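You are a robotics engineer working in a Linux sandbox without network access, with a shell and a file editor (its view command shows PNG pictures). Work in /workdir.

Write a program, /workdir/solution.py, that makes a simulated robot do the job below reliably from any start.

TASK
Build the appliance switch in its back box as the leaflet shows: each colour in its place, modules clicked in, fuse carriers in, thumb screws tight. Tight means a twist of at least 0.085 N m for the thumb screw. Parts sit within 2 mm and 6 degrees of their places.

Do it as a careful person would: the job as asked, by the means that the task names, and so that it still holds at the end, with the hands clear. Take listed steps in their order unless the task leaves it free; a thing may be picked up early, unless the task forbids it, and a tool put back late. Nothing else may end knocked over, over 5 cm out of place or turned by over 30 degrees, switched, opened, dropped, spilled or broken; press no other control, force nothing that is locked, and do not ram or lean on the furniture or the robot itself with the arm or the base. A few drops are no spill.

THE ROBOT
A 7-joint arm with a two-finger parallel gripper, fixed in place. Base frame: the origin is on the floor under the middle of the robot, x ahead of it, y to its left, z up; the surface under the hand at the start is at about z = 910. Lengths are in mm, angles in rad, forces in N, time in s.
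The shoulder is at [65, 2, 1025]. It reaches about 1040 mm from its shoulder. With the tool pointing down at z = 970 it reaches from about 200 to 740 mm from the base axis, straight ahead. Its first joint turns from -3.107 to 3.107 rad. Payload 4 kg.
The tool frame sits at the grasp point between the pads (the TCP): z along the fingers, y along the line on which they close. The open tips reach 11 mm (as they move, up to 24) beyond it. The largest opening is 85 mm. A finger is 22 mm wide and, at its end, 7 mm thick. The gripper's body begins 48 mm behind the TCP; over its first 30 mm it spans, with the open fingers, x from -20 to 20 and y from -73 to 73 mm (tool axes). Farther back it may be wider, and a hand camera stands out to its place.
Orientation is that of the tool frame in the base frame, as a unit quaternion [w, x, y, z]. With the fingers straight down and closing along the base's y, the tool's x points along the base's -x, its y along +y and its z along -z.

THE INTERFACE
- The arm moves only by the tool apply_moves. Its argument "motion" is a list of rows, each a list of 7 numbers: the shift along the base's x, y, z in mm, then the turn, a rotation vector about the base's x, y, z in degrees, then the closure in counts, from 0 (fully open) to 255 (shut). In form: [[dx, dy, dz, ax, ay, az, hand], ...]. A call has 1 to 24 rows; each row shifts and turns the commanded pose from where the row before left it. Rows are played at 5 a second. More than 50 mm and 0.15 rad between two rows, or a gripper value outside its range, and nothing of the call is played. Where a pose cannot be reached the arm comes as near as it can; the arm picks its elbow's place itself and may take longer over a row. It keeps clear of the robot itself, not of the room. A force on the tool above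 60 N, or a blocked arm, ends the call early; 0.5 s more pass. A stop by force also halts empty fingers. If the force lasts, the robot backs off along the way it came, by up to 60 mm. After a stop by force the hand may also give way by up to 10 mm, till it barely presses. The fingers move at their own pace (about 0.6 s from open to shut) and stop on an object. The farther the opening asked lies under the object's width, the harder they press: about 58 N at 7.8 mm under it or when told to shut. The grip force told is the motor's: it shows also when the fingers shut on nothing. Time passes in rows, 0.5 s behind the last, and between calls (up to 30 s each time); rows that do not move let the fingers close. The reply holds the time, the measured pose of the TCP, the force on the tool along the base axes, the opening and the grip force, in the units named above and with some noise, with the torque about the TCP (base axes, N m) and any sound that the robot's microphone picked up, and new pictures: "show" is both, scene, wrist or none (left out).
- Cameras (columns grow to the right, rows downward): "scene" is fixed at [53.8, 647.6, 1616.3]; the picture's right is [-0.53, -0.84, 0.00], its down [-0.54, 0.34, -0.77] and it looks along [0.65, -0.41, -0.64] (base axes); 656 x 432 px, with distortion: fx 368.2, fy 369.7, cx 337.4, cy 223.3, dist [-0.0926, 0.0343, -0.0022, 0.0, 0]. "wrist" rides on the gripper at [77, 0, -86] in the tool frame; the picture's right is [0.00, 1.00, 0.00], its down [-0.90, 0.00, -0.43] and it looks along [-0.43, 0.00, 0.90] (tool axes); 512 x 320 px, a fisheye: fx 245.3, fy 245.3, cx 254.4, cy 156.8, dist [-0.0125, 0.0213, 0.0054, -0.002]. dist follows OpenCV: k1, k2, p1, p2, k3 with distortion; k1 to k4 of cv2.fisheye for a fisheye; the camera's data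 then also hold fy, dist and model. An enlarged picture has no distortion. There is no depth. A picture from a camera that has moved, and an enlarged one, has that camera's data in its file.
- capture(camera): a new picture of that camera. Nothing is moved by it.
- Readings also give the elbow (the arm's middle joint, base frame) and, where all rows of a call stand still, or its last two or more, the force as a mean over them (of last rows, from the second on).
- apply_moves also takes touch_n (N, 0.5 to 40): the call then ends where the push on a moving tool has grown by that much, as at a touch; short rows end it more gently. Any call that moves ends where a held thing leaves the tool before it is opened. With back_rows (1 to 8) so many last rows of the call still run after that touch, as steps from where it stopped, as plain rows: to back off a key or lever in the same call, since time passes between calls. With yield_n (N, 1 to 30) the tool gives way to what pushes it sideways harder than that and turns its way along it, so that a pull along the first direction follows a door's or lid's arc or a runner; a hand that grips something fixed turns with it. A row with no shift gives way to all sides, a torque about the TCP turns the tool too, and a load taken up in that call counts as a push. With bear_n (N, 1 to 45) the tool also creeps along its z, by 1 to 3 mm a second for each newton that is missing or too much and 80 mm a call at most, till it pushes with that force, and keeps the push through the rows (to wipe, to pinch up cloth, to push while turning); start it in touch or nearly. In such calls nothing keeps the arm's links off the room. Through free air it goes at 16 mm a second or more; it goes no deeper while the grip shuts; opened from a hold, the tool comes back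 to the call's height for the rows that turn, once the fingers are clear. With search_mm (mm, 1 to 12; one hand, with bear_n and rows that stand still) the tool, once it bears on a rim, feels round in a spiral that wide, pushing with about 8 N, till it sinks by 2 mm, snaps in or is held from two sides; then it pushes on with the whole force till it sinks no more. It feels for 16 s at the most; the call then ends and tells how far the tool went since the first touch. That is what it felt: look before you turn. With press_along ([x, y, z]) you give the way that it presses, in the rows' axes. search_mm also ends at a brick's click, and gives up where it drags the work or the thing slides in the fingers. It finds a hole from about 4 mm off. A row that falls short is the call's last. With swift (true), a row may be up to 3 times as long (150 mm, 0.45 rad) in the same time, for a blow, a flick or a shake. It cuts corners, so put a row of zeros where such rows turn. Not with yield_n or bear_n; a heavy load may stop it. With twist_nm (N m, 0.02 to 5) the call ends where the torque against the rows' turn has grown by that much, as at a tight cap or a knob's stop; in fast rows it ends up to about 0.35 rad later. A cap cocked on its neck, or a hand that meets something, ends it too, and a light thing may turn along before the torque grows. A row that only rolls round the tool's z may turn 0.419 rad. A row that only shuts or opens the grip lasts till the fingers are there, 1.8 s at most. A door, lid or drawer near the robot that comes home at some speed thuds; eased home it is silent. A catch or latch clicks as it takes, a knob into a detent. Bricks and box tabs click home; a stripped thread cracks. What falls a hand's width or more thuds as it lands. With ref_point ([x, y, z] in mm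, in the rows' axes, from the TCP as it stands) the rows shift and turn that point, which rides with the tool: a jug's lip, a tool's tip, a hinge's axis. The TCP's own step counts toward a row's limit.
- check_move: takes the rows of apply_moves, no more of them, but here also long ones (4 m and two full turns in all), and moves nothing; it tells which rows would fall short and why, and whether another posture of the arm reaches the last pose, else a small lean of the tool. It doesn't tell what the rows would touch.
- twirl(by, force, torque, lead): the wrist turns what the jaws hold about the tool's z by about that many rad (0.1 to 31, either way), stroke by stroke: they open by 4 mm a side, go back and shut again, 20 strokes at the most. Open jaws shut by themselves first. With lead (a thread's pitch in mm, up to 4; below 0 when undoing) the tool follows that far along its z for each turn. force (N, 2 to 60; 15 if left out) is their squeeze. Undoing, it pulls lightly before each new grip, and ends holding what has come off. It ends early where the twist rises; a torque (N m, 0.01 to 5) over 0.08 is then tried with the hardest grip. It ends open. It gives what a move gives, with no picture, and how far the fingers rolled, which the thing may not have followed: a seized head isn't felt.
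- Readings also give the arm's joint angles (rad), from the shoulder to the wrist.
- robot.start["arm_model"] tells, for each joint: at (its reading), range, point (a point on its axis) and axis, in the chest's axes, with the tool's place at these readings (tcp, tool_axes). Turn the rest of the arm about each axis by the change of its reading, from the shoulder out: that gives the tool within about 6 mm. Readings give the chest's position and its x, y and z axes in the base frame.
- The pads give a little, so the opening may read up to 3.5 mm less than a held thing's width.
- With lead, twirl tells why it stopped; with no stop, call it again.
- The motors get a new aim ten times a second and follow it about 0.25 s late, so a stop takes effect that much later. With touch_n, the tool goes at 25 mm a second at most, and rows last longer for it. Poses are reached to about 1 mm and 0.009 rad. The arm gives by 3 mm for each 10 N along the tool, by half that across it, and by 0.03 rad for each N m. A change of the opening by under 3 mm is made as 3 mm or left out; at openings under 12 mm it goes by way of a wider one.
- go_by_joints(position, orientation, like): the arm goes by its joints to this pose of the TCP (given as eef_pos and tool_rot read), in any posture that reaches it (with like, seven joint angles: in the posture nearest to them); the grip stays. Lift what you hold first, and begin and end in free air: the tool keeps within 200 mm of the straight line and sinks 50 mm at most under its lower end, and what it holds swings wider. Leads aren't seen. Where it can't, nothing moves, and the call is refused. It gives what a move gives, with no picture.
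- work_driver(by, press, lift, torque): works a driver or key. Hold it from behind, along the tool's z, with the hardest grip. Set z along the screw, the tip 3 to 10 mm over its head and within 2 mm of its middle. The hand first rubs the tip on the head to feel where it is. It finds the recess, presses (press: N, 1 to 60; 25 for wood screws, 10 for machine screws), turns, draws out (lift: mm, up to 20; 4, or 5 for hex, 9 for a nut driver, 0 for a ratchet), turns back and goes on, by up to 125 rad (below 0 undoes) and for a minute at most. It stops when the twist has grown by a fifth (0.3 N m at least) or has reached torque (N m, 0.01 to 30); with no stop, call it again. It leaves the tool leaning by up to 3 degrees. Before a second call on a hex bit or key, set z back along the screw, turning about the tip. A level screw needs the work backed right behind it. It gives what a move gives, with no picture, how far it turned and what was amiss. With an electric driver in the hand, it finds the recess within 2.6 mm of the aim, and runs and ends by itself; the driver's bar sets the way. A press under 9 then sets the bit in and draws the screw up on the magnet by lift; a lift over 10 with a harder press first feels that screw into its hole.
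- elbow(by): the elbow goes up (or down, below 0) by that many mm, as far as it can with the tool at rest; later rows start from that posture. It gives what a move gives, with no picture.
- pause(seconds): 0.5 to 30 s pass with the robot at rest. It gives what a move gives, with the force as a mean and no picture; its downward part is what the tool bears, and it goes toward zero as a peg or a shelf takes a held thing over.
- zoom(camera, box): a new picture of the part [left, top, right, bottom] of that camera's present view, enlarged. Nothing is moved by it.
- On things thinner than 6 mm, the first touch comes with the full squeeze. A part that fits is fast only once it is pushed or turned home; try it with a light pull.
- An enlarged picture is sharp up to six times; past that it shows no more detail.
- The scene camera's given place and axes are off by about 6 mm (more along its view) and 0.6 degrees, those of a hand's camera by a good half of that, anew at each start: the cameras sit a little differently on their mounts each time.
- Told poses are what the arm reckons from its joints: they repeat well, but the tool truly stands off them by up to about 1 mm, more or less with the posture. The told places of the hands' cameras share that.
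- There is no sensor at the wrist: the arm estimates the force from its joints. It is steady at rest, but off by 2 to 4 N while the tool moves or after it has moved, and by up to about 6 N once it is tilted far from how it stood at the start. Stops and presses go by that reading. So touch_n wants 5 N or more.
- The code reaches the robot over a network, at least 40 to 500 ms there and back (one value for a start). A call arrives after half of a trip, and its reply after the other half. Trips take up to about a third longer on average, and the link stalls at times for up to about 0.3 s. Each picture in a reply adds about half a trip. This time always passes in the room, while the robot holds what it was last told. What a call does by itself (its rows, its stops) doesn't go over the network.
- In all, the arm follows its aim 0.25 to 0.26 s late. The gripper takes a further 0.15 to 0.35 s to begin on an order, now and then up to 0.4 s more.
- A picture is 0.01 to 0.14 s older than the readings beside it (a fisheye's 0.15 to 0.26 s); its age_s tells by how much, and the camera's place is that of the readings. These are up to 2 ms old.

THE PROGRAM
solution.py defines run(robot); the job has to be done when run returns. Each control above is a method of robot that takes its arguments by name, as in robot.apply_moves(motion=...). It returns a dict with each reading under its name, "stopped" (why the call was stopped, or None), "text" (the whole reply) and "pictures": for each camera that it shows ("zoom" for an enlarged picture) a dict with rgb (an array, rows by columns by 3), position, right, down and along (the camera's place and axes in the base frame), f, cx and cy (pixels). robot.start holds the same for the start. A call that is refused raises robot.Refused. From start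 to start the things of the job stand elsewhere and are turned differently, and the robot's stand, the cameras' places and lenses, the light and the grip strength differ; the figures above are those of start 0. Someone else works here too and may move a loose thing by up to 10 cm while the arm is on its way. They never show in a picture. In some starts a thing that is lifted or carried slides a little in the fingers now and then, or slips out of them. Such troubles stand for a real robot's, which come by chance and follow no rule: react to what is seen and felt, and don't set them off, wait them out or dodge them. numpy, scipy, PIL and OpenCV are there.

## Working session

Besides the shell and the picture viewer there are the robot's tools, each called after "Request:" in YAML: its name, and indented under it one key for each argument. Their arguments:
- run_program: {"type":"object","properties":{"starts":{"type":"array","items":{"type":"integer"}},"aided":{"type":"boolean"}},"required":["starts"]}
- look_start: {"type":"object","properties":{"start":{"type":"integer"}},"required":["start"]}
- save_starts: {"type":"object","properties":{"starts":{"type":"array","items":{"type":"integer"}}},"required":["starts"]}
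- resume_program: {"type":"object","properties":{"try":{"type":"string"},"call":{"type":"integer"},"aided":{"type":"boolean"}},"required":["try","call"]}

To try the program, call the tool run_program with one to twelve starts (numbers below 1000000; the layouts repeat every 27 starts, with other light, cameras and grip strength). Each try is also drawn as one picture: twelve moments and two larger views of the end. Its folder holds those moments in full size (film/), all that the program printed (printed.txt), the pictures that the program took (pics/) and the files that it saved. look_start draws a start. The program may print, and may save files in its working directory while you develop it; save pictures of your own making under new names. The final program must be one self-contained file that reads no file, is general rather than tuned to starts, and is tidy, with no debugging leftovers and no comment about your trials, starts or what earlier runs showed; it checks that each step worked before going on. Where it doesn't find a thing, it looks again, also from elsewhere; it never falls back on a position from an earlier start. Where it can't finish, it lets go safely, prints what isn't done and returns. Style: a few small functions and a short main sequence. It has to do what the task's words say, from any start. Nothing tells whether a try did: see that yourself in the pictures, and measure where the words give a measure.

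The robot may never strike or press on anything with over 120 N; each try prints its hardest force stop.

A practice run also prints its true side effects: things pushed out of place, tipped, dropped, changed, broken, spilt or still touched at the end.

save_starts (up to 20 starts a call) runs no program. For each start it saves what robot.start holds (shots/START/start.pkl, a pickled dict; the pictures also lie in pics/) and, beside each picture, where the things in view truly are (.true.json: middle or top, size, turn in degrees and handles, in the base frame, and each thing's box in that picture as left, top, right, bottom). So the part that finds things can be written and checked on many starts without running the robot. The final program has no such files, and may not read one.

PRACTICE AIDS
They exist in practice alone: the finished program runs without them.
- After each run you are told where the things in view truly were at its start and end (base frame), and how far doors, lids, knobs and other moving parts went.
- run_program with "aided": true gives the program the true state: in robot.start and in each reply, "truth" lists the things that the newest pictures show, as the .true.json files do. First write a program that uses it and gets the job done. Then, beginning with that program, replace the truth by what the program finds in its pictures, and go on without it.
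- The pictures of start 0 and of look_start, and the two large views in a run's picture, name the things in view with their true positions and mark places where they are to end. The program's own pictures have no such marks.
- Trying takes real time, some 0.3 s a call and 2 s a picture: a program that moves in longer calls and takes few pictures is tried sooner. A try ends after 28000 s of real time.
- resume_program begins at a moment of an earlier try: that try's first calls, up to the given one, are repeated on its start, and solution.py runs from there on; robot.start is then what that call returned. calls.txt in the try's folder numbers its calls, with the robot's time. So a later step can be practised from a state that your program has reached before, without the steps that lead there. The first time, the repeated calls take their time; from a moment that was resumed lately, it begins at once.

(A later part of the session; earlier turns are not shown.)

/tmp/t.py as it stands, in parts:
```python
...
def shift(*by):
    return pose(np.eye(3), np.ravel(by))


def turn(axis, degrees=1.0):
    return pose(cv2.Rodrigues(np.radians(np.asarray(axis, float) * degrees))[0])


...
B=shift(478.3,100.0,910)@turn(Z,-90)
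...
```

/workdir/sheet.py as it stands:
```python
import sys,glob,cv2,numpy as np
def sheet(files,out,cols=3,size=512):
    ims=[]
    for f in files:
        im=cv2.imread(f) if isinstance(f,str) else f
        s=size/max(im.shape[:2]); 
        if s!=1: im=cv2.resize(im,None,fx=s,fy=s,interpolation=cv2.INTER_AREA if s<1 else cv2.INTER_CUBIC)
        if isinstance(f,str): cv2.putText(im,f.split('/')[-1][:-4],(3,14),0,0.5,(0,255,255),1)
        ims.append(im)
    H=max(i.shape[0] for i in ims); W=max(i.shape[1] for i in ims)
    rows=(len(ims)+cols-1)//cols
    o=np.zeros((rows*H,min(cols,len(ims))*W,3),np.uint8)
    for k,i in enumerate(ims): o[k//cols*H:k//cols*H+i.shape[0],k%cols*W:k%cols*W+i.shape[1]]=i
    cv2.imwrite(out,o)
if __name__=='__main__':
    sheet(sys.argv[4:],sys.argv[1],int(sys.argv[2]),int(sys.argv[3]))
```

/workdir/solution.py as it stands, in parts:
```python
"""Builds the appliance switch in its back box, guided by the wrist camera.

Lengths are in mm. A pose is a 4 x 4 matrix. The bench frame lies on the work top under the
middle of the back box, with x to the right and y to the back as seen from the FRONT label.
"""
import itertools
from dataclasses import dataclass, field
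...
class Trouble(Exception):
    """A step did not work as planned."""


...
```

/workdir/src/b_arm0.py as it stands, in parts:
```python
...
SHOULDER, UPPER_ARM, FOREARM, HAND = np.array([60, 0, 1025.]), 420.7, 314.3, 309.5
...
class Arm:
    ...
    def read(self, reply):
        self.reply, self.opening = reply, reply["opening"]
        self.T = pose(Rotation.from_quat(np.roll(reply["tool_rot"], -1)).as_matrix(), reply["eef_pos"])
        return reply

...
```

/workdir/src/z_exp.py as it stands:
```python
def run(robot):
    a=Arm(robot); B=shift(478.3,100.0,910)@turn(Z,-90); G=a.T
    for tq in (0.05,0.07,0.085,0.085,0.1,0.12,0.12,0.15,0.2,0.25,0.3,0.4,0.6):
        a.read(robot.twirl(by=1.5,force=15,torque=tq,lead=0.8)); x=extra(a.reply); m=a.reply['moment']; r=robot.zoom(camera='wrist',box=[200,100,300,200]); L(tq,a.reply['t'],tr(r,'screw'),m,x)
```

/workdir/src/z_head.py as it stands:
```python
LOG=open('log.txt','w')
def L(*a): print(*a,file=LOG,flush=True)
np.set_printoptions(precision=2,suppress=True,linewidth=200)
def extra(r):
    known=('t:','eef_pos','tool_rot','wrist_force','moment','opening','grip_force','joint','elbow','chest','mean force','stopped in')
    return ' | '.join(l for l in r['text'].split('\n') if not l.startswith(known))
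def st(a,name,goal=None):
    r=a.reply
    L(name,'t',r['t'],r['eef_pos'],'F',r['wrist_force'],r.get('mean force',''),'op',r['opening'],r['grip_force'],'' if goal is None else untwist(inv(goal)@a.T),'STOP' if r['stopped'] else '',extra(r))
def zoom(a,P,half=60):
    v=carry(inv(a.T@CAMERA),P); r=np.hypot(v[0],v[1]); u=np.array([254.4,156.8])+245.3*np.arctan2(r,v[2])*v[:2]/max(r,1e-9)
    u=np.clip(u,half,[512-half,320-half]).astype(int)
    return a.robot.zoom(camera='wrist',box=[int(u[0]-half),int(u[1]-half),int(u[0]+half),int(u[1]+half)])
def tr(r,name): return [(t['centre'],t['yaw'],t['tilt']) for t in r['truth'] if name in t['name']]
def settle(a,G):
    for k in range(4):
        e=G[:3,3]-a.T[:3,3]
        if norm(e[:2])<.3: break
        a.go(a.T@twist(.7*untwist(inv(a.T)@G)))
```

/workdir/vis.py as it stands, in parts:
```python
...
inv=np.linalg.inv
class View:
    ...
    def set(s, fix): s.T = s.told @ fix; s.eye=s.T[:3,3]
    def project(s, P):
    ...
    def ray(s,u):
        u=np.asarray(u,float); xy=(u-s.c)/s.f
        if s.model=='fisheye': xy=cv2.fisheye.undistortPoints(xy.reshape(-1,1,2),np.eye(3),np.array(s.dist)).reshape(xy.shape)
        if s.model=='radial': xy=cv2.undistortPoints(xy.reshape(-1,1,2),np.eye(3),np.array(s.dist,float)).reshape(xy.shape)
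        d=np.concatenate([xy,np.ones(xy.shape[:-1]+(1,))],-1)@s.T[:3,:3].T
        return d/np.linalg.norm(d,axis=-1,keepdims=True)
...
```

View /workdir/v/b.png

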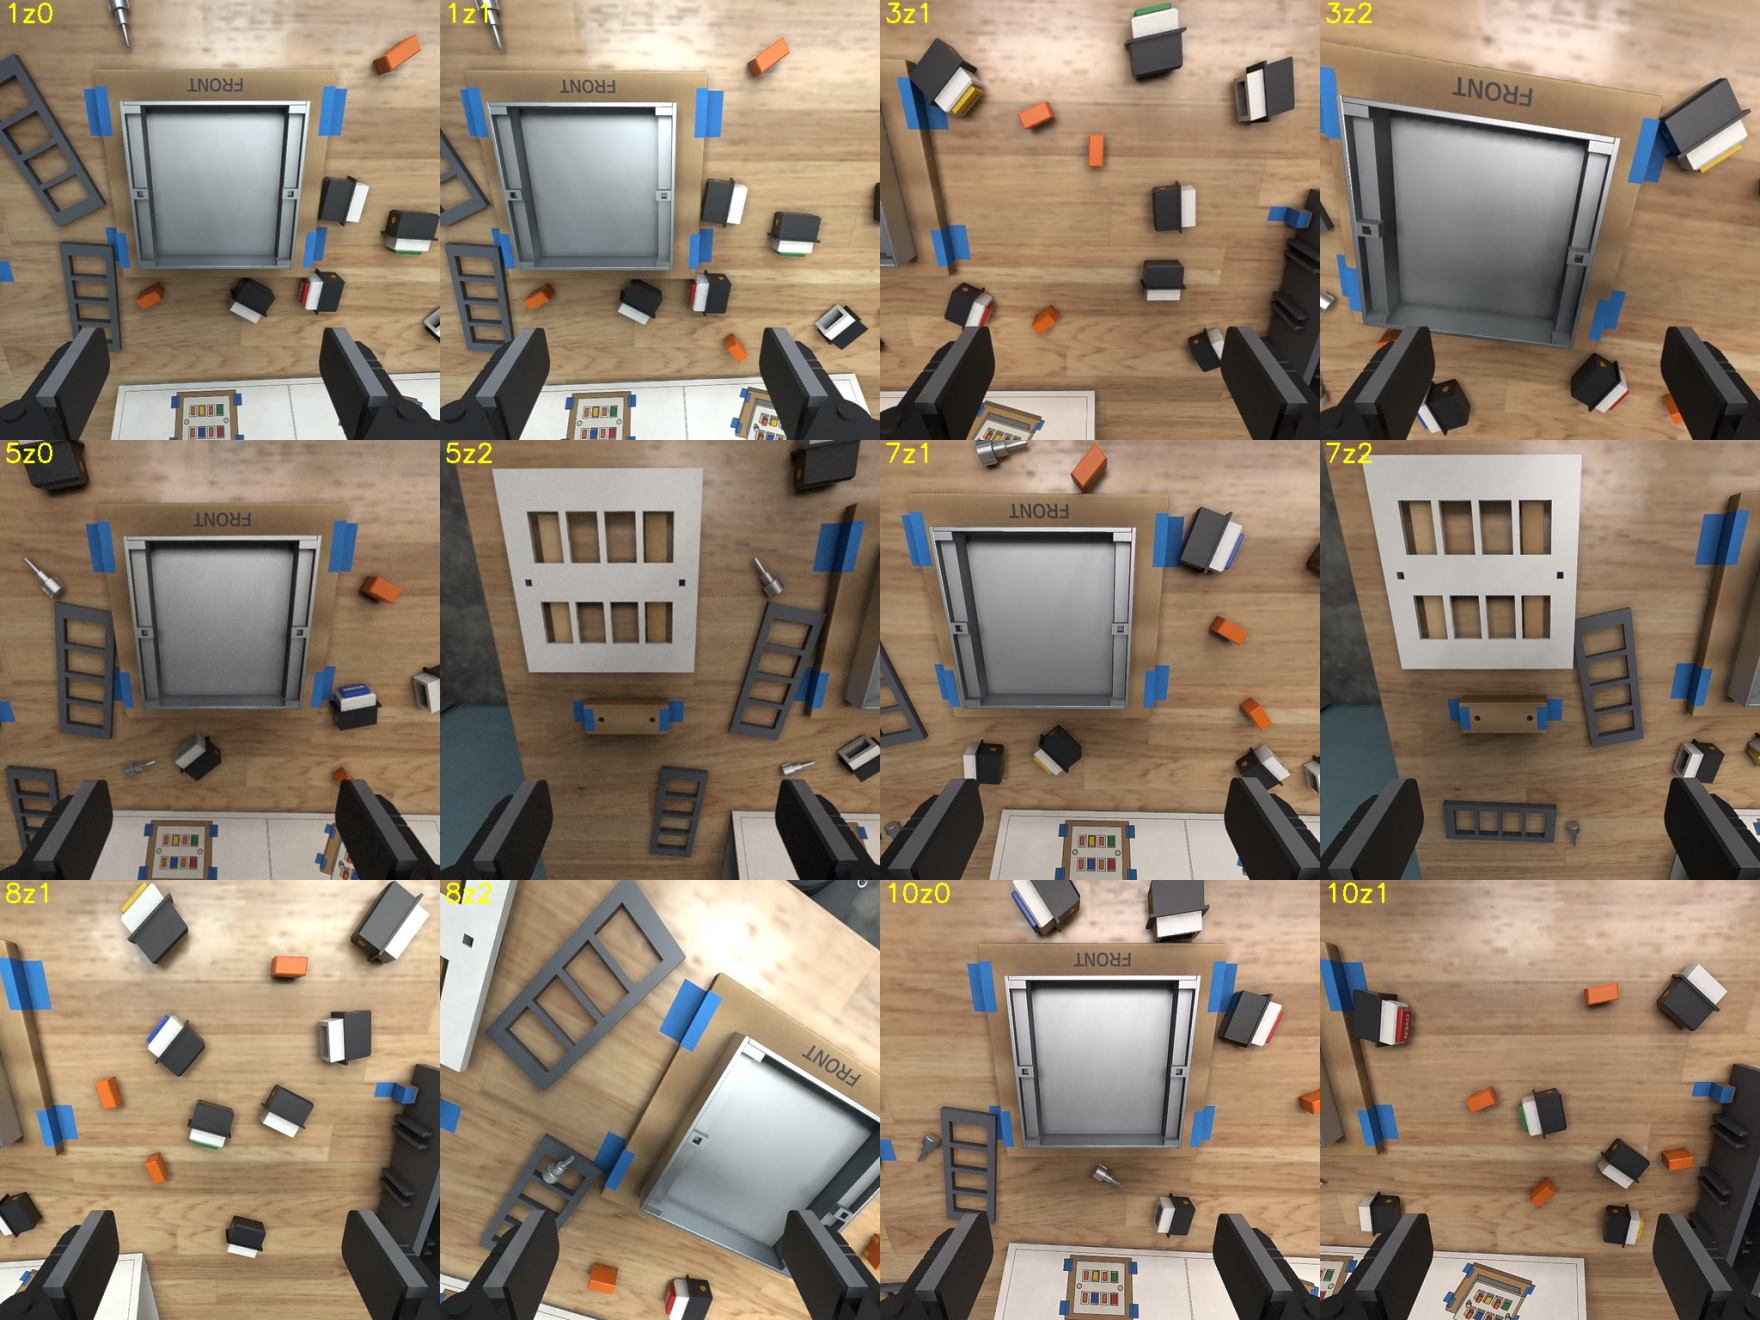

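```bash
cd /workdir; cat src/a_geom.py src/b_arm0.py > /tmp/t.py; cat >> /tmp/t.py <<'EOF'
import pickle,json
np.set_printoptions(precision=2,suppress=True,linewidth=200)
def fk(q,s3):
    q=np.degrees(q)
    return (shift(SHOULDER) @ turn(Z, q[0]) @ turn(Y, q[1]) @ shift(UPPER_ARM * Z)@turn(Z,s3*q[2]) @ turn(Y, q[3])
            @ shift(FOREARM * Z) @ turn(Z, -q[4]) @ turn(Y, q[5]) @ turn(Z, 180 - q[6]) @ shift(HAND * Z))
for s in range(14):
    d=pickle.load(open(f'shots/{s}/start.pkl','rb'))
    z=[t['foot_top_z'][0] for c in ('scene','wrist') for t in json.load(open(f'shots/{s}/pics/000_{c}.true.json'))['things'] if 'carrier' in t['name']]
    print(s,d['eef_pos'],d['tool_rot'],d['chest position'],d['joint angles'],set(z),fk(d['joint angles'],-1)[:3,3]-d['eef_pos'])
print(list(d)); print(str(d['arm_model'])[:900])
EOF
python3 /tmp/t.py
```

```text
0 [376.7, 2.8, 1216.1] [0.001, 0.001, 1.0, 0.0] [-0.0, 0.3, 1024.7] [1.904, -0.391, 1.286, 1.311, 0.4, 1.918, 2.644] {910.0} [ -4.26 -13.47  -4.48]
1 [367.4, 82.8, 1183.1] [0.001, 0.0, 1.0, 0.0] [-0.1, -0.0, 1024.7] [2.087, -0.377, 1.293, 1.431, 0.372, 1.799, 2.416] {910.0} [ -1.14 -14.01  -4.3 ]
2 [373.0, -51.9, 1145.0] [0.001, 0.0, 1.0, -0.001] [-0.0, -0.1, 1024.9] [-2.201, -0.56, -1.178, 1.511, -0.534, 1.826, -2.206] {910.0} [ -0.54 -12.46   6.65]
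3 [370.4, -68.8, 1144.6] [0.001, -0.001, 1.0, 0.0] [0.1, -0.2, 1024.8] [-2.248, -0.548, -1.19, 1.511, -0.525, 1.817, -2.166] {910.0} [ -1.5  -12.52   6.78]
4 [429.1, -163.5, 1145.1] [-0.001, 0.001, 1.0, 0.001] [-0.2, 0.0, 1024.9] [-0.106, 0.218, 0.419, 1.307, -0.089, 1.637, -2.63] {910.0} [-5.48  1.15  1.21]
5 [365.3, -90.0, 1144.8] [0.0, 0.0, 1.0, 0.0] [0.0, 0.1, 1024.8] [-0.182, 0.007, 0.112, 1.536, -0.002, 1.599, -2.848] {910.0} [-1.7  -1.18  0.14]
6 [371.5, -271.8, 1145.5] [0.001, -0.001, 1.0, -0.002] [0.1, 0.1, 1024.8] [-0.457, 0.237, 0.36, 1.276, -0.082, 1.639, -2.337] {910.0} [-4.21  1.84  1.62]
7 [433.2, -87.1, 1145.0] [0.001, 0.001, 1.0, 0.0] [0.0, -0.3, 1024.8] [0.281, 0.175, 0.646, 1.377, -0.105, 1.623, -2.791] {910.0} [-7.93 -0.95  1.5 ]
8 [329.9, 181.0, 1169.5] [0.0, 0.0, 1.0, 0.0] [-0.0, -0.1, 1024.9] [0.398, 0.035, -0.197, 1.429, 0.007, 1.677, 2.548] {910.0} [ 2.95 -0.17  0.16]
9 [271.1, -261.2, 1144.7] [0.0, 0.002, 1.0, 0.0] [-0.2, -0.1, 1024.8] [-0.888, 0.051, 0.007, 1.491, -0.002, 1.6, -2.25] {910.0} [-0.73 -0.14  0.  ]
10 [309.5, 214.1, 1220.8] [0.0, 0.0, 1.0, 0.0] [0.1, 0.0, 1024.7] [0.543, 0.068, -0.182, 1.227, 0.014, 1.847, 2.421] {910.0} [2.45 0.14 0.35]
11 [369.5, 69.9, 1144.9] [0.0, 0.0, 1.0, -0.001] [-0.2, 0.1, 1024.8] [2.061, -0.449, 1.251, 1.562, 0.429, 1.716, 2.367] {910.0} [ -1.83 -13.03  -5.02]
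12 [376.2, -8.9, 1145.5] [0.001, 0.002, 1.0, 0.0] [0.1, -0.0, 1024.8] [1.957, -0.623, 1.122, 1.562, 0.578, 1.833, 2.386] {910.0} [ -1.82 -10.99  -6.53]
13 [244.5, -285.9, 1145.0] [0.0, 0.0, 1.0, 0.0] [-0.3, 0.1, 1024.9] [-0.965, 0.061, 0.04, 1.478, -0.002, 1.602, -2.138] {910.0} [-1.46 -0.58  0.42]
['stopped', 'text', 't', 'eef_pos', 'tool_rot', 'wrist_force', 'moment', 'opening', 'grip_force', 'joint angles', 'elbow', 'chest position', 'chest axes', 'pictures', 'arm_model']
{'at': [-0.96447, 0.06109, 0.03997, 1.47899, -0.00262, 1.60169, -2.13768], 'range': [[-3.05433, 3.05433], [-2.19911, 2.19911], [-3.05433, 3.05433], [0.03491, 2.53073], [-3.05433, 3.05433], [-2.04204, 2.04204], [-3.05433, 3.05433]], 'point': [[60.0, 0.0, -128.4], [55.6, -3.1, 0.0], [57.7, -17.3, 210.0], [70.4, -24.4, 420.0], [187.5, -196.8, 426.3], [244.5, -286.0, 429.6], [244.6, -285.9, 262.1]], 'axis': [[0.0, 0.0, 1.0], [0.8218, 0.5698, 0.0], [-0.0348, 0.0502, -0.9981], [0.8439, 0.5365, -0.0024], [-0.5363, 0.8435, -0.0307], [0.8438, 0.5366, 0.0001], [0.0001, -0.0003, 1.0]], 'slides': [False, False, False, False, False, False, False], 'tcp': [244.6, -285.9, 120.1], 'tool_axes': [[-1.0, 0.0004, 0.0001], [0.0004, 1.0, 0.0003], [-0.0001, 0.0003, -1.0]]}
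```

```bash
cd /workdir; mkdir -p old; mv src/b_arm0.py src/z_head.py src/z_exp.py old/; cp src/a_geom.py old/a_geom0.py
cat > src/a_geom.py <<'EOF'
"""Builds the appliance switch in its back box, guided by the wrist camera.

Lengths are in mm, turns in degrees, joint angles in rad. A pose is a 4 x 4 matrix, and so is a
cuboid: it maps the cube from -1 to 1. The bench frame lies on the work top under the middle of
the back box, with x to the right and y to the back as seen from the FRONT label.
"""
from dataclasses import dataclass, replace
from functools import lru_cache
from itertools import islice, product

import cv2
import numpy as np
from numpy.linalg import inv, norm
from scipy.spatial.transform import Rotation

X, Y, Z = np.eye(3)
SAME = np.eye(4)
NOTHING = np.zeros((0, 4, 4))


class Trouble(Exception):
    """A step did not work as planned."""


# ---------------------------------------------------------------- geometry

def pose(rotation, position=(0, 0, 0)):
    T = np.eye(4)
    T[:3, :3], T[:3, 3] = rotation, position
    return T


def shift(*by):
    return pose(np.eye(3), np.ravel(by))


def turn(axis, degrees=1.0):
    return pose(cv2.Rodrigues(np.radians(np.asarray(axis, float) * degrees))[0])


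def twist(x):
    """The pose of a shift x[:3] and a rotation vector x[3:]."""
    return pose(turn(x[3:])[:3, :3], x[:3])


def untwist(T):
    return np.r_[T[:3, 3], Rotation.from_matrix(T[:3, :3]).as_rotvec(degrees=True)]


def apart(A, B):
    """The distance and the angle between two poses."""
    d = untwist(inv(A) @ B)
    return norm(d[:3]), norm(d[3:])


def carry(T, points):
    return np.asarray(points, float) @ T[:3, :3].T + T[:3, 3]


def unit(v):
    return v / (norm(v, axis=-1, keepdims=True) + 1e-12)


def aimed(position, z, y):
    return pose(np.array([np.cross(y, z), y, z]).T, position)


def heading(v):
    return np.degrees(np.arctan2(v[1], v[0]))


def raised(T, by):
    return shift(0, 0, by) @ T


def backed(T, by):
    return T @ shift(0, 0, -by)


def line(start, goal, step=45):
    d = untwist(inv(start) @ goal)
    n = int(max(norm(d[:3]) / step, norm(d[3:]) / 8)) + 1
    return [start @ twist(d * k / n) for k in range(1, n + 1)]


def cuboid(*spans):
    low, high = np.sort(np.array(spans, float)).T
    return pose(np.diag(high - low) / 2, (high + low) / 2)


def lowest(cuboids):
    return (cuboids[..., 2, 3] - abs(cuboids[..., 2, :3]).sum(-1)).min(-1)


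def gap(A, B, enough=30):
    """The least distance between two sets of cuboids, by their separating axes."""
    reach = abs(A[:, None, :3, :3]).sum(-1) + abs(B[:, :3, :3]).sum(-1)
    i, j = np.nonzero((abs(A[:, None, :3, 3] - B[:, :3, 3]) - reach).max(-1) < enough)
    if not len(i):
        return enough
    a, b = A[i, :3, :3].swapaxes(1, 2), B[j, :3, :3].swapaxes(1, 2)
    axes = unit(np.hstack([a, b, np.cross(a[:, :, None], b[:, None]).reshape(-1, 9, 3)]))
    spans = abs(axes @ np.dstack([(A[i] - B[j])[:, :3, 3:], A[i, :3, :3], B[j, :3, :3]]))
    return min(enough, (spans[..., 0] - spans[..., 1:].sum(-1)).max(1).min())


def hidden(cuboids, eye, points):
    """Which points lie behind one of the cuboids as seen from eye."""
    rays = points.reshape(-1, 3) - eye
    behind, low, high = np.zeros(len(rays), bool), np.minimum(rays.min(0), 0), np.maximum(rays.max(0), 0)
    for C in cuboids:
        if (abs(C[:3, 3] - eye - (low + high) / 2) < abs(C[:3, :3]).sum(1) + (high - low) / 2).all():
            U = inv(C)
            slope, start = U[:3, :3] @ rays.T + 1e-12, carry(U, eye)[:, None]
            middle, half = -start / slope, 1 / abs(slope)
            behind |= (middle - half).max(0).clip(0) < (middle + half).min(0).clip(None, 1)
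    return behind.reshape(points.shape[:-1])


EOF
cat > src/b_shapes.py <<'EOF'
# ---------------------------------------------------------------- shapes

ANY, DARK, LIGHT, METAL, ORANGE, RED, YELLOW, GREEN, BLUE = range(-1, 8)


class Solid:
    """A convex prism or frustum between two rings of corners."""

    def __init__(self, low, high, paint):
        n, corners = len(low), np.vstack([low, high])
        i, j = np.arange(n), np.roll(np.arange(n), -1)
        self.paint, self.cuboid = paint, cuboid(*zip(corners.min(0), corners.max(0)))
        self.normals = unit(np.vstack([np.cross(low[j] - low, high - low), -Z, Z]))
        self.offsets = (self.normals * np.vstack([low, low[0], high[0]])).sum(1)
        self.edges = corners[np.c_[np.r_[i, i + n, j], np.r_[j, j + n, j + n]]]
        self.faces = np.c_[np.r_[i, i, i], np.r_[[n] * n, [n + 1] * n, j]]
        self.sharp = self.normals[self.faces].prod(1).sum(1) < 0.8

    def depth(self, eye, rays):
        """At which multiple of each ray it enters the solid."""
        slope = self.normals @ rays.T + 1e-9
        t = (self.offsets - 0.02 - self.normals @ eye)[:, None] / slope
        enter, leave = np.where(slope < 0, t, 0).max(0), np.where(slope > 0, t, np.inf).min(0)
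        return np.where(enter < leave, enter, np.inf)


class Shape:
    def __init__(self, *solids):
        self.solids, self.cuboids = solids, np.array([s.cuboid for s in solids])
        corners = np.vstack([s.edges[:, 0] for s in solids])
        self.middle, self.radius = (corners.min(0) + corners.max(0)) / 2, norm(np.ptp(corners, axis=0)) / 2
        self.corners, self.paints = corners, sorted({s.paint for s in solids} - {ANY})

    def cast(self, eye, rays):
        """The index of the first solid on each ray, or -1, and how deep it lies."""
        depths = np.array([s.depth(eye, rays) for s in self.solids])
        return np.where(np.isfinite(depths).any(0), depths.argmin(0), -1), depths.min(0)

    def outline(self, eye):
        """Points on the edges that are seen from eye, and the edges' directions."""
        edges = []
        for s in self.solids:
            facing = (s.normals @ eye > s.offsets)[s.faces].sum(1)
            edges += list(s.edges[(facing == 1) | (facing == 2) & s.sharp])
        start, span = np.array(edges)[:, 0], np.diff(edges, axis=1)[:, 0]
        counts = (norm(span, axis=1) / (0.8 + self.radius / 40)).round().astype(int)
        k, t = np.repeat(np.arange(len(edges)), counts), np.hstack([(np.arange(n) + 0.5) / n for n in counts if n])
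        points = start[k] + t[:, None] * span[k]
        seen = self.cast(eye, points - eye)[1] > 1
        return points[seen], unit(span[k])[seen]


def block(x, y, z, paint, at=(0, 0), taper=0):
    ring = np.array([[-1, -1], [1, -1], [1, 1], [-1, 1]]) / 2
    sizes = np.array([x, y]) - 2 * np.array([[max(-taper, 0)], [max(taper, 0)]])
    return Solid(*(np.c_[ring * size + at, [height] * 4] for size, height in zip(sizes, z)), paint)


def rod(diameters, z):
    ring = np.array([turn(Z, angle)[:2, 0] for angle in range(0, 360, 30)]) * 0.505
    return Solid(*(np.c_[ring * d, [height] * 12] for d, height in zip(diameters, z)), METAL)


def ladder(length, width, window, z, paint, y=0):
    """A slab with a row of four windows."""
    rail, end, inner = (width - window[1]) / 2, (length - 84 - window[0]) / 2, (z[0] + 0.05, z[1] - 0.05)
    return ([block(length, rail, z, paint, (0, y + s * (width - rail) / 2)) for s in (-1, 1)]
            + [block(28 - window[0], window[1] + 1, inner, paint, (x, y)) for x in (-28, 0, 28)]
            + [block(end, window[1] + 1, inner, paint, (s * (length - end) / 2, y)) for s in (-1, 1)])


def collar(outer, inner, z, paint, at=(0, 0)):
    """A block with an upright hole through it."""
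    x, y = np.subtract(outer, inner) / 2
    return ([block(x, outer[1], z, paint, (at[0] + s * (outer[0] - x) / 2, at[1])) for s in (-1, 1)]
            + [block(inner[0] + 0.5, y, (z[0], z[1] - 0.05), paint, (at[0], at[1] + s * (outer[1] - y) / 2))
               for s in (-1, 1)])


SCREW_X, ROW_Y, COLUMNS_X = 60.3, 31, (-42, -14, 14, 42)
MODULE_BASE = (block(22, 36, (-22, -20), DARK, taper=-2), block(22, 36, (-20, 0), DARK), block(26, 42, (0, 2), DARK))
SWITCH = Shape(*MODULE_BASE, block(21, 32, (2, 12.5), LIGHT), block(21, 32, (12.5, 14), LIGHT, taper=1.5),
               block(16, 25, (14, 17.5), ANY))
FUSE = Shape(*MODULE_BASE, *collar((21, 32), (13, 25), (2, 14), LIGHT))
FRAME = Shape(*ladder(130.4, 52.6, (23, 37), (0, 8), DARK))
CARRIER = Shape(block(12, 24, (0, 23), ORANGE), block(12, 24, (23, 24), ORANGE, taper=1),
                *(block(12.2, 4.4, (0.1, 5), YELLOW, (0, y)) for y in (-8, 8)))
SCREW = Shape(rod((2, 3.5), (0, 1.2)), rod((3.5, 3.5), (1.2, 15)), rod((8, 8), (15, 23)), rod((14, 14), (23, 35)))
PLATE = Shape(*(s for y in (-ROW_Y, ROW_Y) for s in ladder(146, 35, (22.6, 33.6), (0, 8), LIGHT, y)[2:]),
              *(block(146, 25.2, (0, 8), LIGHT, (0, y)) for y in (-60.4, 60.4)),
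              block(2 * SCREW_X - 5, 28.4, (0, 8), LIGHT),
              *(block(10.2, 28.4, (0, 8), LIGHT, (x, 0)) for x in (-67.9, 67.9)),
              *(block(6, 11.7, (0, 7.95), LIGHT, (x * SCREW_X, y)) for x in (-1, 1) for y in (-8.35, 8.35)))
BOX = Shape(*collar((136.8, 131.8), (131.6, 126.6), (20, 50), METAL), block(131.6, 126.6, (20, 22), METAL),
            *(block(11, 126.6, (22, 42), METAL, (x * SCREW_X, 0)) for x in (-1, 1)),
            *(block(11, 5.5, (42, 49.9), METAL, (x * SCREW_X, y)) for x in (-1, 1) for y in (-60.55, 60.55)),
            *(s for x in (-1, 1) for s in collar((11, 8), (5, 5), (42, 49.9), METAL, (x * SCREW_X, 0))))


EOF
cat > /tmp/stat.py <<'EOF'
import pickle,sys
sys.path.insert(0,'/workdir')
exec(open('/workdir/src/a_geom.py').read()+open('/workdir/src/b_shapes.py').read())
from vis import View
np.set_printoptions(precision=2,suppress=True,linewidth=200)
def tpose(t):
    n=t['name']; c=np.array(t['centre']); R=turn(Z,t['yaw'])
    if 'module' in n: sh=FUSE if 'fuse' in n else SWITCH; R=R@turn(Y,-t['tilt'])
    elif 'screw' in n: sh=SCREW; R=R@turn(X,t['tilt'])
    else: sh={'grid frame':FRAME,'fuse carrier':CARRIER,'face plate':PLATE}[n]
    return sh,shift(c)@R@shift(-sh.middle)
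if __name__=='__main__':
  S={}
  for s in (1,3,5,7,8,10):
    for d in pickle.load(open(f'/workdir/runs/006_start{s}/log.pkl','rb')):
        if d['name'][0]!='z': continue
        v=View(d['pic']); hsv=cv2.cvtColor(cv2.GaussianBlur(v.rgb,(0,0),.8).astype(np.float32)/255,cv2.COLOR_RGB2HSV)
        w=(hsv[...,0]>15)&(hsv[...,0]<45)&(hsv[...,1]>.2)&(hsv[...,1]<.6); med=np.median(hsv[w],0); print(s,d['name'],med,np.percentile(hsv[w][:,2],[5,95]))
        hsv[...,2]/=med[2]
        S.setdefault('wood',[]).append(hsv[w][::50])
        for t in d['truth']:
            sh,T=tpose(t); c=v.project(t['centre'])
            if not(30<c[0]<480 and 30<c[1]<370): continue
            u=np.stack(np.meshgrid(np.arange(512),np.arange(380)),-1); r=int(sh.radius*2.2); u=u[max(int(c[1])-r,0):int(c[1])+r,max(int(c[0])-r,0):int(c[0])+r]
            k=sh.cast(carry(inv(T),v.eye),v.ray(u.reshape(-1,2))@T[:3,:3])[0].reshape(u.shape[:2]); P=np.array([x.paint for x in sh.solids]+[-9])[k]
            for p in set(P.ravel())-{-9}:
                m=cv2.erode((P==p).astype(np.uint8),np.ones((5,5) if p!=ANY else (3,3)))>0
                nm=t['name'] if p==ANY else t['name'].split()[-1]+str(p)
                S.setdefault(nm,[]).append(hsv[u[m][:,1],u[m][:,0]])
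  for k,L in S.items():
    A=np.vstack(L)
    if len(A): A[:,0]=(A[:,0]+30)%360-30; print(k,len(A),*np.percentile(A,[3,15,50,85,97],axis=0).T)
EOF
python3 /tmp/stat.py
```

```text
1 z0 [33.82  0.34  0.58] [0.36 0.79]
1 z1 [33.87  0.34  0.71] [0.43 0.91]
1 z2 [34.5   0.33  0.51] [0.29 0.69]
3 z0 [29.54  0.39  0.69] [0.18 0.85]
3 z1 [29.14  0.39  0.66] [0.15 0.87]
3 z2 [29.47  0.4   0.64] [0.14 0.84]
5 z0 [30.    0.41  0.53] [0.3  0.71]
5 z1 [30.    0.4   0.61] [0.34 0.8 ]
5 z2 [30.    0.4   0.45] [0.22 0.59]
7 z0 [29.59  0.39  0.64] [0.37 0.82]
7 z1 [29.52  0.39  0.6 ] [0.26 0.76]
7 z2 [30.    0.39  0.51] [0.22 0.67]
8 z0 [33.91  0.35  0.73] [0.47 0.93]
8 z1 [33.8   0.35  0.73] [0.36 0.9 ]
8 z2 [33.82  0.35  0.65] [0.37 0.98]
10 z0 [29.12  0.39  0.67] [0.4  0.84]
10 z1 [28.36  0.38  0.64] [0.31 0.84]
10 z2 [29.33  0.38  0.57] [0.29 0.82]
wood 57328 [25.26 27.69 30.51 34.12 36.73] [0.22 0.28 0.37 0.42 0.46] [0.31 0.77 1.   1.19 1.36]
frame0 57182 [ 10.    31.84 207.69 225.   252.  ] [0.02 0.05 0.1  0.17 0.34] [0.32 0.47 0.59 0.77 1.05]
carrier3 15486 [18.1  19.12 21.04 23.54 30.  ] [0.28 0.6  0.74 0.83 0.86] [0.46 0.66 1.19 1.38 1.54]
module0 57489 [-30. -20. 150. 270. 300.] [0.01 0.02 0.04 0.22 0.56] [0.19 0.25 0.4  0.57 0.81]
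module1 20845 [  0.    21.82  30.   140.   200.  ] [0.   0.02 0.05 0.15 0.36] [0.38 0.73 1.32 1.43 1.49]
red switch module 1072 [  1.57   2.38   4.55  11.32 170.  ] [0.02 0.12 0.62 0.76 0.8 ] [0.6  0.67 0.89 1.1  1.38]
green switch module 357 [ 28.68  86.08 123.53 129.2  135.7 ] [0.04 0.09 0.34 0.46 0.55] [0.57 0.64 0.82 1.21 1.35]
plate1 136557 [ 20.    25.71  34.29 180.   190.91] [0.03 0.03 0.04 0.06 0.28] [0.87 1.32 1.47 1.62 1.72]
screw2 1235 [  0.    21.47 180.   207.27 240.  ] [0.   0.02 0.07 0.17 0.3 ] [0.49 0.54 0.7  0.92 1.39]
yellow switch module 1052 [27.91 35.71 42.98 44.8  45.71] [0.24 0.41 0.67 0.82 0.88] [0.58 0.69 1.04 1.32 1.39]
blue switch module 884 [ -4.    22.81 227.55 240.   300.  ] [0.02 0.14 0.3  0.61 0.65] [0.56 0.65 0.82 1.02 1.47]
```

```bash
cd /workdir; cat > src/c_vision.py <<'EOF'
# ---------------------------------------------------------------- vision

def ramp(value, zero, one):
    return np.clip((value - zero) / (one - zero), 0, 1)


def blur(image, sigma):
    return cv2.GaussianBlur(image, (0, 0), sigma)


def camera_pose(picture):
    axes = np.array([picture["right"], picture["down"], picture["along"]]).T
    return pose(Rotation.from_matrix(axes).as_matrix(), picture["position"])


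def paint_maps(rgb):
    """For each pixel, how much it looks like each paint. Brightness counts against the wood's."""
    hue, saturation, value = cv2.split(cv2.cvtColor(rgb, cv2.COLOR_RGB2HSV))
    wood = (abs(hue - 31) < 9) & (abs(saturation - 0.38) < 0.14)
    value = value / (np.percentile(value[wood], 60) if wood.mean() > 0.05 else 0.6)
    saturation = saturation * value / (value + 0.08)
    grey = np.maximum(ramp(saturation, 0.22, 0.12), ramp(abs(hue - 220), 60, 40) * ramp(saturation, 0.36, 0.28))
    light = grey * ramp(value, 0.55, 0.85)
    metal = grey * np.maximum(ramp(blur(light, 16), 0.55, 0.3), ramp(value, 1.15, 0.95))
    colours = [ramp(abs((hue - middle + 180) % 360 - 180), width + 3, width - 3) * ramp(saturation, least, least + 0.1)
               for middle, width, least in ((21, 10, 0.46), (0, 12, 0.3), (50, 13, 0.45), (135, 40, 0.2), (220, 25, 0.36))]
    return np.dstack([grey * ramp(value, 1.0, 0.75), light, metal, *colours]).astype(np.float32)


def edge_field(image, faint):
    """The edges of an image as unit vectors at twice their angle, so that both senses agree."""
    gx, gy = (np.atleast_3d(cv2.Sobel(image, -1, *order, scale=1 / 8)) for order in ((1, 0), (0, 1)))
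    xx, yy, xy = (gx * gx).sum(-1), (gy * gy).sum(-1), (gx * gy).sum(-1)
    return np.dstack([xx - yy, 2 * xy]) / (xx + yy + faint ** 2)[..., None]


class View:
    """An enlarged picture, with its camera's pose and the cuboids of the hand that is in it."""

    def __init__(self, picture, mount=SAME, hand=NOTHING):
        self.T, self.hand = camera_pose(picture) @ mount, hand
        self.eye, self.f, self.centre = self.T[:3, 3], picture["f"], np.array([picture["cx"], picture["cy"]])
        rgb = blur(picture["rgb"].astype(np.float32) / 255, 0.7)
        self.tones, self.paints, self.size = np.sqrt(rgb + 0.02), paint_maps(rgb), np.array(rgb.shape[1::-1])

    def project(self, points):
        v = (points - self.eye) @ self.T[:3, :3]
        return v[..., :2] / np.maximum(v[..., 2:], 1) * self.f + self.centre

    def sees(self, points, covers=NOTHING):
        inside = (abs(self.project(points) - self.size / 2) < self.size / 2 - 3).all(-1)
        return inside & ~hidden(np.vstack([self.hand, covers]), self.eye, points)

    def onto(self, points, height):
        """Where the lines of sight through these points cross a level."""
        return self.eye + (points - self.eye) * (height - self.eye[2]) / (points[..., 2:] - self.eye[2])

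    def sample(self, image, points):
        pixels = self.project(points).astype(np.float32)
        return np.dstack([cv2.remap(layer, pixels, None, cv2.INTER_LINEAR, borderMode=cv2.BORDER_REPLICATE)
                          for layer in cv2.split(image)])

    def ground(self, middle, cells, cell, covers=NOTHING):
        """A level grid of points, and at each the paints, whether it is seen, and the edge field."""
        k = np.arange(-cells, cells + 1) * cell
        grid = middle + k[None, :, None] * X + k[:, None, None] * Y
        seen = self.sees(grid, covers).astype(np.float32)
        smooth = max(0.3, 0.45 * cell * self.f / norm(middle - self.eye))
        paints, tones = self.sample(blur(self.paints, smooth), grid), self.sample(blur(self.tones, smooth), grid)
        edges = edge_field(tones, 0.03) * cv2.erode(seen, np.ones((3, 3)))[..., None]
        return grid, np.dstack([paints * seen[..., None], seen, edges])


def search(view, shape, poses, radius, cell, covers=NOTHING):
    """Slides each pose of the shape over its level. Gives (score, match, pose), the best first."""
    middles = [carry(T, shape.middle) for T in poses]
    middle = np.mean(middles, 0)
    extent = max(abs(view.onto(carry(T, shape.corners), middle[2]) - middle).max() for T in poses)
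    inner, slack = int(extent / cell) + 3, int(radius / cell) + 1
    grid, features = view.ground(middle, inner + slack, cell, covers)
    layers = cv2.split(features[..., shape.paints + [-3, -2, -1]])
    rays = (grid[slack:-slack, slack:-slack] - view.eye).reshape(-1, 3)
    paint_of, results = np.array([s.paint for s in shape.solids] + [ANY - 1]), []
    offsets = grid[inner:-inner, inner:-inner] - middle
    for T, own_middle in zip(poses, middles):
        paint = paint_of[shape.cast(carry(inv(T), view.eye), rays @ T[:3, :3])[0]].reshape(2 * inner + 1, -1)
        masks = np.dstack([paint == p for p in shape.paints]).astype(np.float32)
        ring = cv2.dilate(np.float32(paint >= ANY), np.ones((5, 5))) * (paint < ANY)
        edges = edge_field(masks, 0.2) * 1.2
        template = np.dstack([2 * masks - 0.5 * ring[..., None], -masks.sum(-1), edges]).astype(np.float32)
        scores = sum(cv2.matchTemplate(*pair, cv2.TM_CCORR) for pair in zip(layers, cv2.split(template)))
        best = np.unravel_index(scores.argmax(), scores.shape)
        moved = view.onto(view.onto(own_middle, middle[2]) + offsets[best], own_middle[2]) - own_middle
        results.append((scores[best] * cell ** 2, scores[best] / (masks.sum() + norm(edges, axis=-1).sum() + 1),
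                        shift(moved) @ T))
    return sorted(results, key=lambda result: -result[0])


def edge_marks(view, shape, T, reach, covers):
    """Pairs the shape's visible edge points with picture edges up to reach mm from them."""
    points, directions = shape.outline(carry(inv(T), view.eye))
    seen = view.sees(carry(T, points), covers)
    if seen.sum() < 5:
        raise Trouble("it is out of sight")
    points, directions = points[seen], directions[seen]
    scale = view.f / ((carry(T, shape.middle) - view.eye) @ view.T[:3, 2])
    pixels = view.project(carry(T, points))
    along = unit(view.project(carry(T, points + 0.1 * directions)) - pixels)
    across, span = along[:, ::-1] * [-1, 1], max(reach * scale, 1.5)
    k = np.arange(-int(span) - 3, int(span) + 4)
    probes = pixels[:, None, None] + k[:, None, None] * across[:, None, None] + np.arange(-3, 4, 1.5)[:, None] * along[:, None, None]
    profiles = cv2.remap(view.tones, probes.reshape(len(points), -1, 2).astype(np.float32), None, cv2.INTER_LINEAR,
                         borderMode=cv2.BORDER_REPLICATE).reshape(len(points), len(k), 5, 3).mean(2)
    slopes = norm(profiles[:, 2:] - profiles[:, :-2], axis=2) / 2
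    before, here, after = slopes[:, :-2], slopes[:, 1:-1], slopes[:, 2:]
    merit = ((here >= before) & (here > after)) * np.sqrt(np.minimum(here, 0.06)) * np.exp(-(k[2:-2] / span) ** 2)
    best = np.arange(len(points)), merit.argmax(1)
    before, here, after = before[best], here[best], after[best]
    offset = k[2:-2][best[1]] + np.clip((before - after) / (2 * (before - 2 * here + after) - 1e-9), -0.5, 0.5)
    return points, pixels + offset[:, None] * across, across / scale, ramp(here, 0.005, 0.02) * (merit[best] > 0)


def fit(sights, sigma, reaches=(2.5, 1.5, 0.8, 0.6)):
    """Finds the x, of about the size sigma, that lays the shapes' edges on the pictures' edges.

    A sight is (view, shape, place, covers), where place(x) is the shape's pose.
    Gives x and the share of the edges that the pictures bear out."""
    def misses(x):
        return np.hstack([((view.project(carry(place(x * sigma), points)) - pixels) * across).sum(1)
                          for (view, _, place, _), (points, pixels, across, _) in zip(sights, marks)])

    x, steps = np.zeros(len(sigma)), np.eye(len(sigma))
    for reach in reaches:
        marks = [edge_marks(view, shape, place(x * sigma), reach, covers) for view, shape, place, covers in sights]
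        strength, miss = np.hstack([m[3] for m in marks]), misses(x)
        J = np.array([misses(x + 0.01 * step) - miss for step in steps]).T * 100
        for _ in range(5):
            weighted = J.T * (4 * strength / (1 + (miss / (0.35 * reach)) ** 2))
            step = np.linalg.solve(weighted @ J + steps, weighted @ miss + x)
            x, miss = x - step, miss - J @ step
    return x * sigma, np.mean(strength * ramp(abs(miss), 0.6, 0.3))


def refine(views, shape, T, sigma, covers=NOTHING, axes=SAME, **options):
    """The pose fitted to the pictures, free by sigma along and about the axes, and its support."""
    pivot = pose(axes[:3, :3], carry(T, shape.middle))
    rest = inv(pivot) @ T
    x, support = fit([(view, shape, lambda x: pivot @ twist(x) @ rest, covers) for view in views],
                     np.array(sigma, float), **options)
    return pivot @ twist(x) @ rest, support


EOF
cat > /tmp/chk.py <<'EOF'
import pickle,sys
exec(''.join(open('/workdir/src/'+f).read() for f in ('a_geom.py','b_shapes.py','c_vision.py')))
np.set_printoptions(precision=2,suppress=True,linewidth=200)
for s in range(14):
    d=pickle.load(open(f'/workdir/shots/{s}/start.pkl','rb')); p=d['pictures']['wrist']
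    T=pose(Rotation.from_quat(np.roll(d["tool_rot"], -1)).as_matrix(), d["eef_pos"]); C=inv(T)@camera_pose(p)
    o=[]
    for c in ('wrist','scene'):
        hsv=cv2.cvtColor(d['pictures'][c]['rgb'].astype(np.float32)/255,cv2.COLOR_RGB2HSV); w=(abs(hsv[...,0]-31)<14)&(abs(hsv[...,1]-.38)<.2)&(hsv[...,2]>.3); o.append(np.median(hsv[w],0))
    print(s,C[:3,3],C[:3,2],p['f'],p['cx'],p['cy'],p['rgb'].shape[:2],d['pictures']['scene']['rgb'].shape[:2],*o)
EOF
python3 /tmp/chk.py
```

```text
0 [ 75.93  -0.35 -85.55] [-0.43  0.    0.9 ] 245.3 254.4 156.8 (320, 512) (432, 656) [29.63  0.33  0.84] [30.    0.37  0.67]
1 [ 76.53   0.5  -85.95] [-0.43 -0.    0.9 ] 245.3 254.4 156.8 (320, 512) (432, 656) [34.44  0.32  0.76] [33.53  0.37  0.61]
2 [ 77.13   0.63 -85.66] [-0.43  0.    0.9 ] 245.3 254.4 156.8 (320, 512) (432, 656) [31.62  0.39  0.8 ] [31.14  0.42  0.64]
3 [ 76.03   0.05 -85.95] [-0.43  0.    0.9 ] 245.3 254.4 156.8 (320, 512) (432, 656) [30.36  0.39  0.75] [29.23  0.39  0.69]
4 [ 76.77   0.52 -85.55] [-0.43 -0.    0.9 ] 245.3 254.4 156.8 (320, 512) (432, 656) [31.14  0.35  0.84] [30.48  0.4   0.6 ]
5 [ 76.1  -0.2 -85.9] [-0.43  0.    0.9 ] 245.3 254.4 156.8 (320, 512) (432, 656) [30.86  0.38  0.71] [33.66  0.37  0.6 ]
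6 [ 76.33   0.41 -85.85] [-0.43  0.    0.9 ] 245.3 254.4 156.8 (320, 512) (432, 656) [31.25  0.38  0.76] [30.    0.44  0.64]
7 [ 76.33  -0.55 -85.75] [-0.43  0.    0.9 ] 245.3 254.4 156.8 (320, 512) (432, 656) [30.61  0.38  0.59] [31.84  0.37  0.6 ]
8 [ 76.   -0.7 -85.6] [-0.43  0.    0.9 ] 245.3 254.4 156.8 (320, 512) (432, 656) [35.45  0.32  0.93] [32.93  0.37  0.7 ]
9 [ 77.9    0.39 -85.8 ] [-0.43 -0.    0.9 ] 245.3 254.4 156.8 (320, 512) (432, 656) [31.58  0.32  0.75] [31.76  0.35  0.62]
10 [ 76.5  -0.7 -85.7] [-0.43 -0.    0.9 ] 245.3 254.4 156.8 (320, 512) (432, 656) [29.55  0.39  0.71] [32.9   0.36  0.54]
11 [ 77.6    0.63 -85.7 ] [-0.43  0.    0.9 ] 245.3 254.4 156.8 (320, 512) (432, 656) [28.51  0.4   0.9 ] [30.    0.4   0.62]
12 [ 76.53   0.99 -85.65] [-0.43 -0.    0.9 ] 245.3 254.4 156.8 (320, 512) (432, 656) [34.29  0.36  0.82] [31.84  0.37  0.62]
13 [ 76.3  -0.7 -85.6] [-0.43 -0.    0.9 ] 245.3 254.4 156.8 (320, 512) (432, 656) [30.49  0.32  0.77] [32.14  0.33  0.6 ]
```

```bash
cd /workdir; cat > /tmp/rect.py <<'EOF'
import pickle,sys
sys.path.insert(0,'/workdir')
exec(''.join(open('/workdir/src/'+f).read() for f in ('a_geom.py','b_shapes.py','c_vision.py')))
from sheet import sheet
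def tb(d):
    t=[t for t in d['truth'] if t['name']=='face plate'][0]
    return shift(*t['centre'][:2],910)@turn(Z,t['yaw'])@shift(-285.5,35.5,0)
ims=[]
for s,n,z,x0,x1 in ((5,'z0',20,-150,150),(5,'z2',22,130,430),(8,'z1',0,-560,-260),(7,'z0',20,-150,150),(7,'z2',22,130,430),(10,'z1',0,-560,-260)):
    D={d['name']:d for d in pickle.load(open(f'/workdir/runs/006_start{s}/log.pkl','rb'))}
    B=tb(D['s0']); d=D[n]; v=View(d['pic']); x,y=np.meshgrid(np.arange(x0,x1,.5),np.arange(170,-150,-.5))
    im=v.sample(d['pic']['rgb'][:,:,::-1].copy(),carry(B,np.dstack([x,y,x*0+z]))).copy()
    for k in range(-600,500,50):
        cv2.line(im,((k-x0)*2,0),((k-x0)*2,640),(0,255,0),1); cv2.putText(im,str(k),((k-x0)*2,12),0,.45,(0,255,255)); cv2.line(im,(0,(170-k)*2),(600,(170-k)*2),(0,255,0),1); cv2.putText(im,str(k),(0,(170-k)*2),0,.45,(0,255,255))
    ims.append(im)
sheet(ims,'/workdir/v/a.png',3,560)
EOF
python3 /tmp/rect.py
```

```text
(no output)
```

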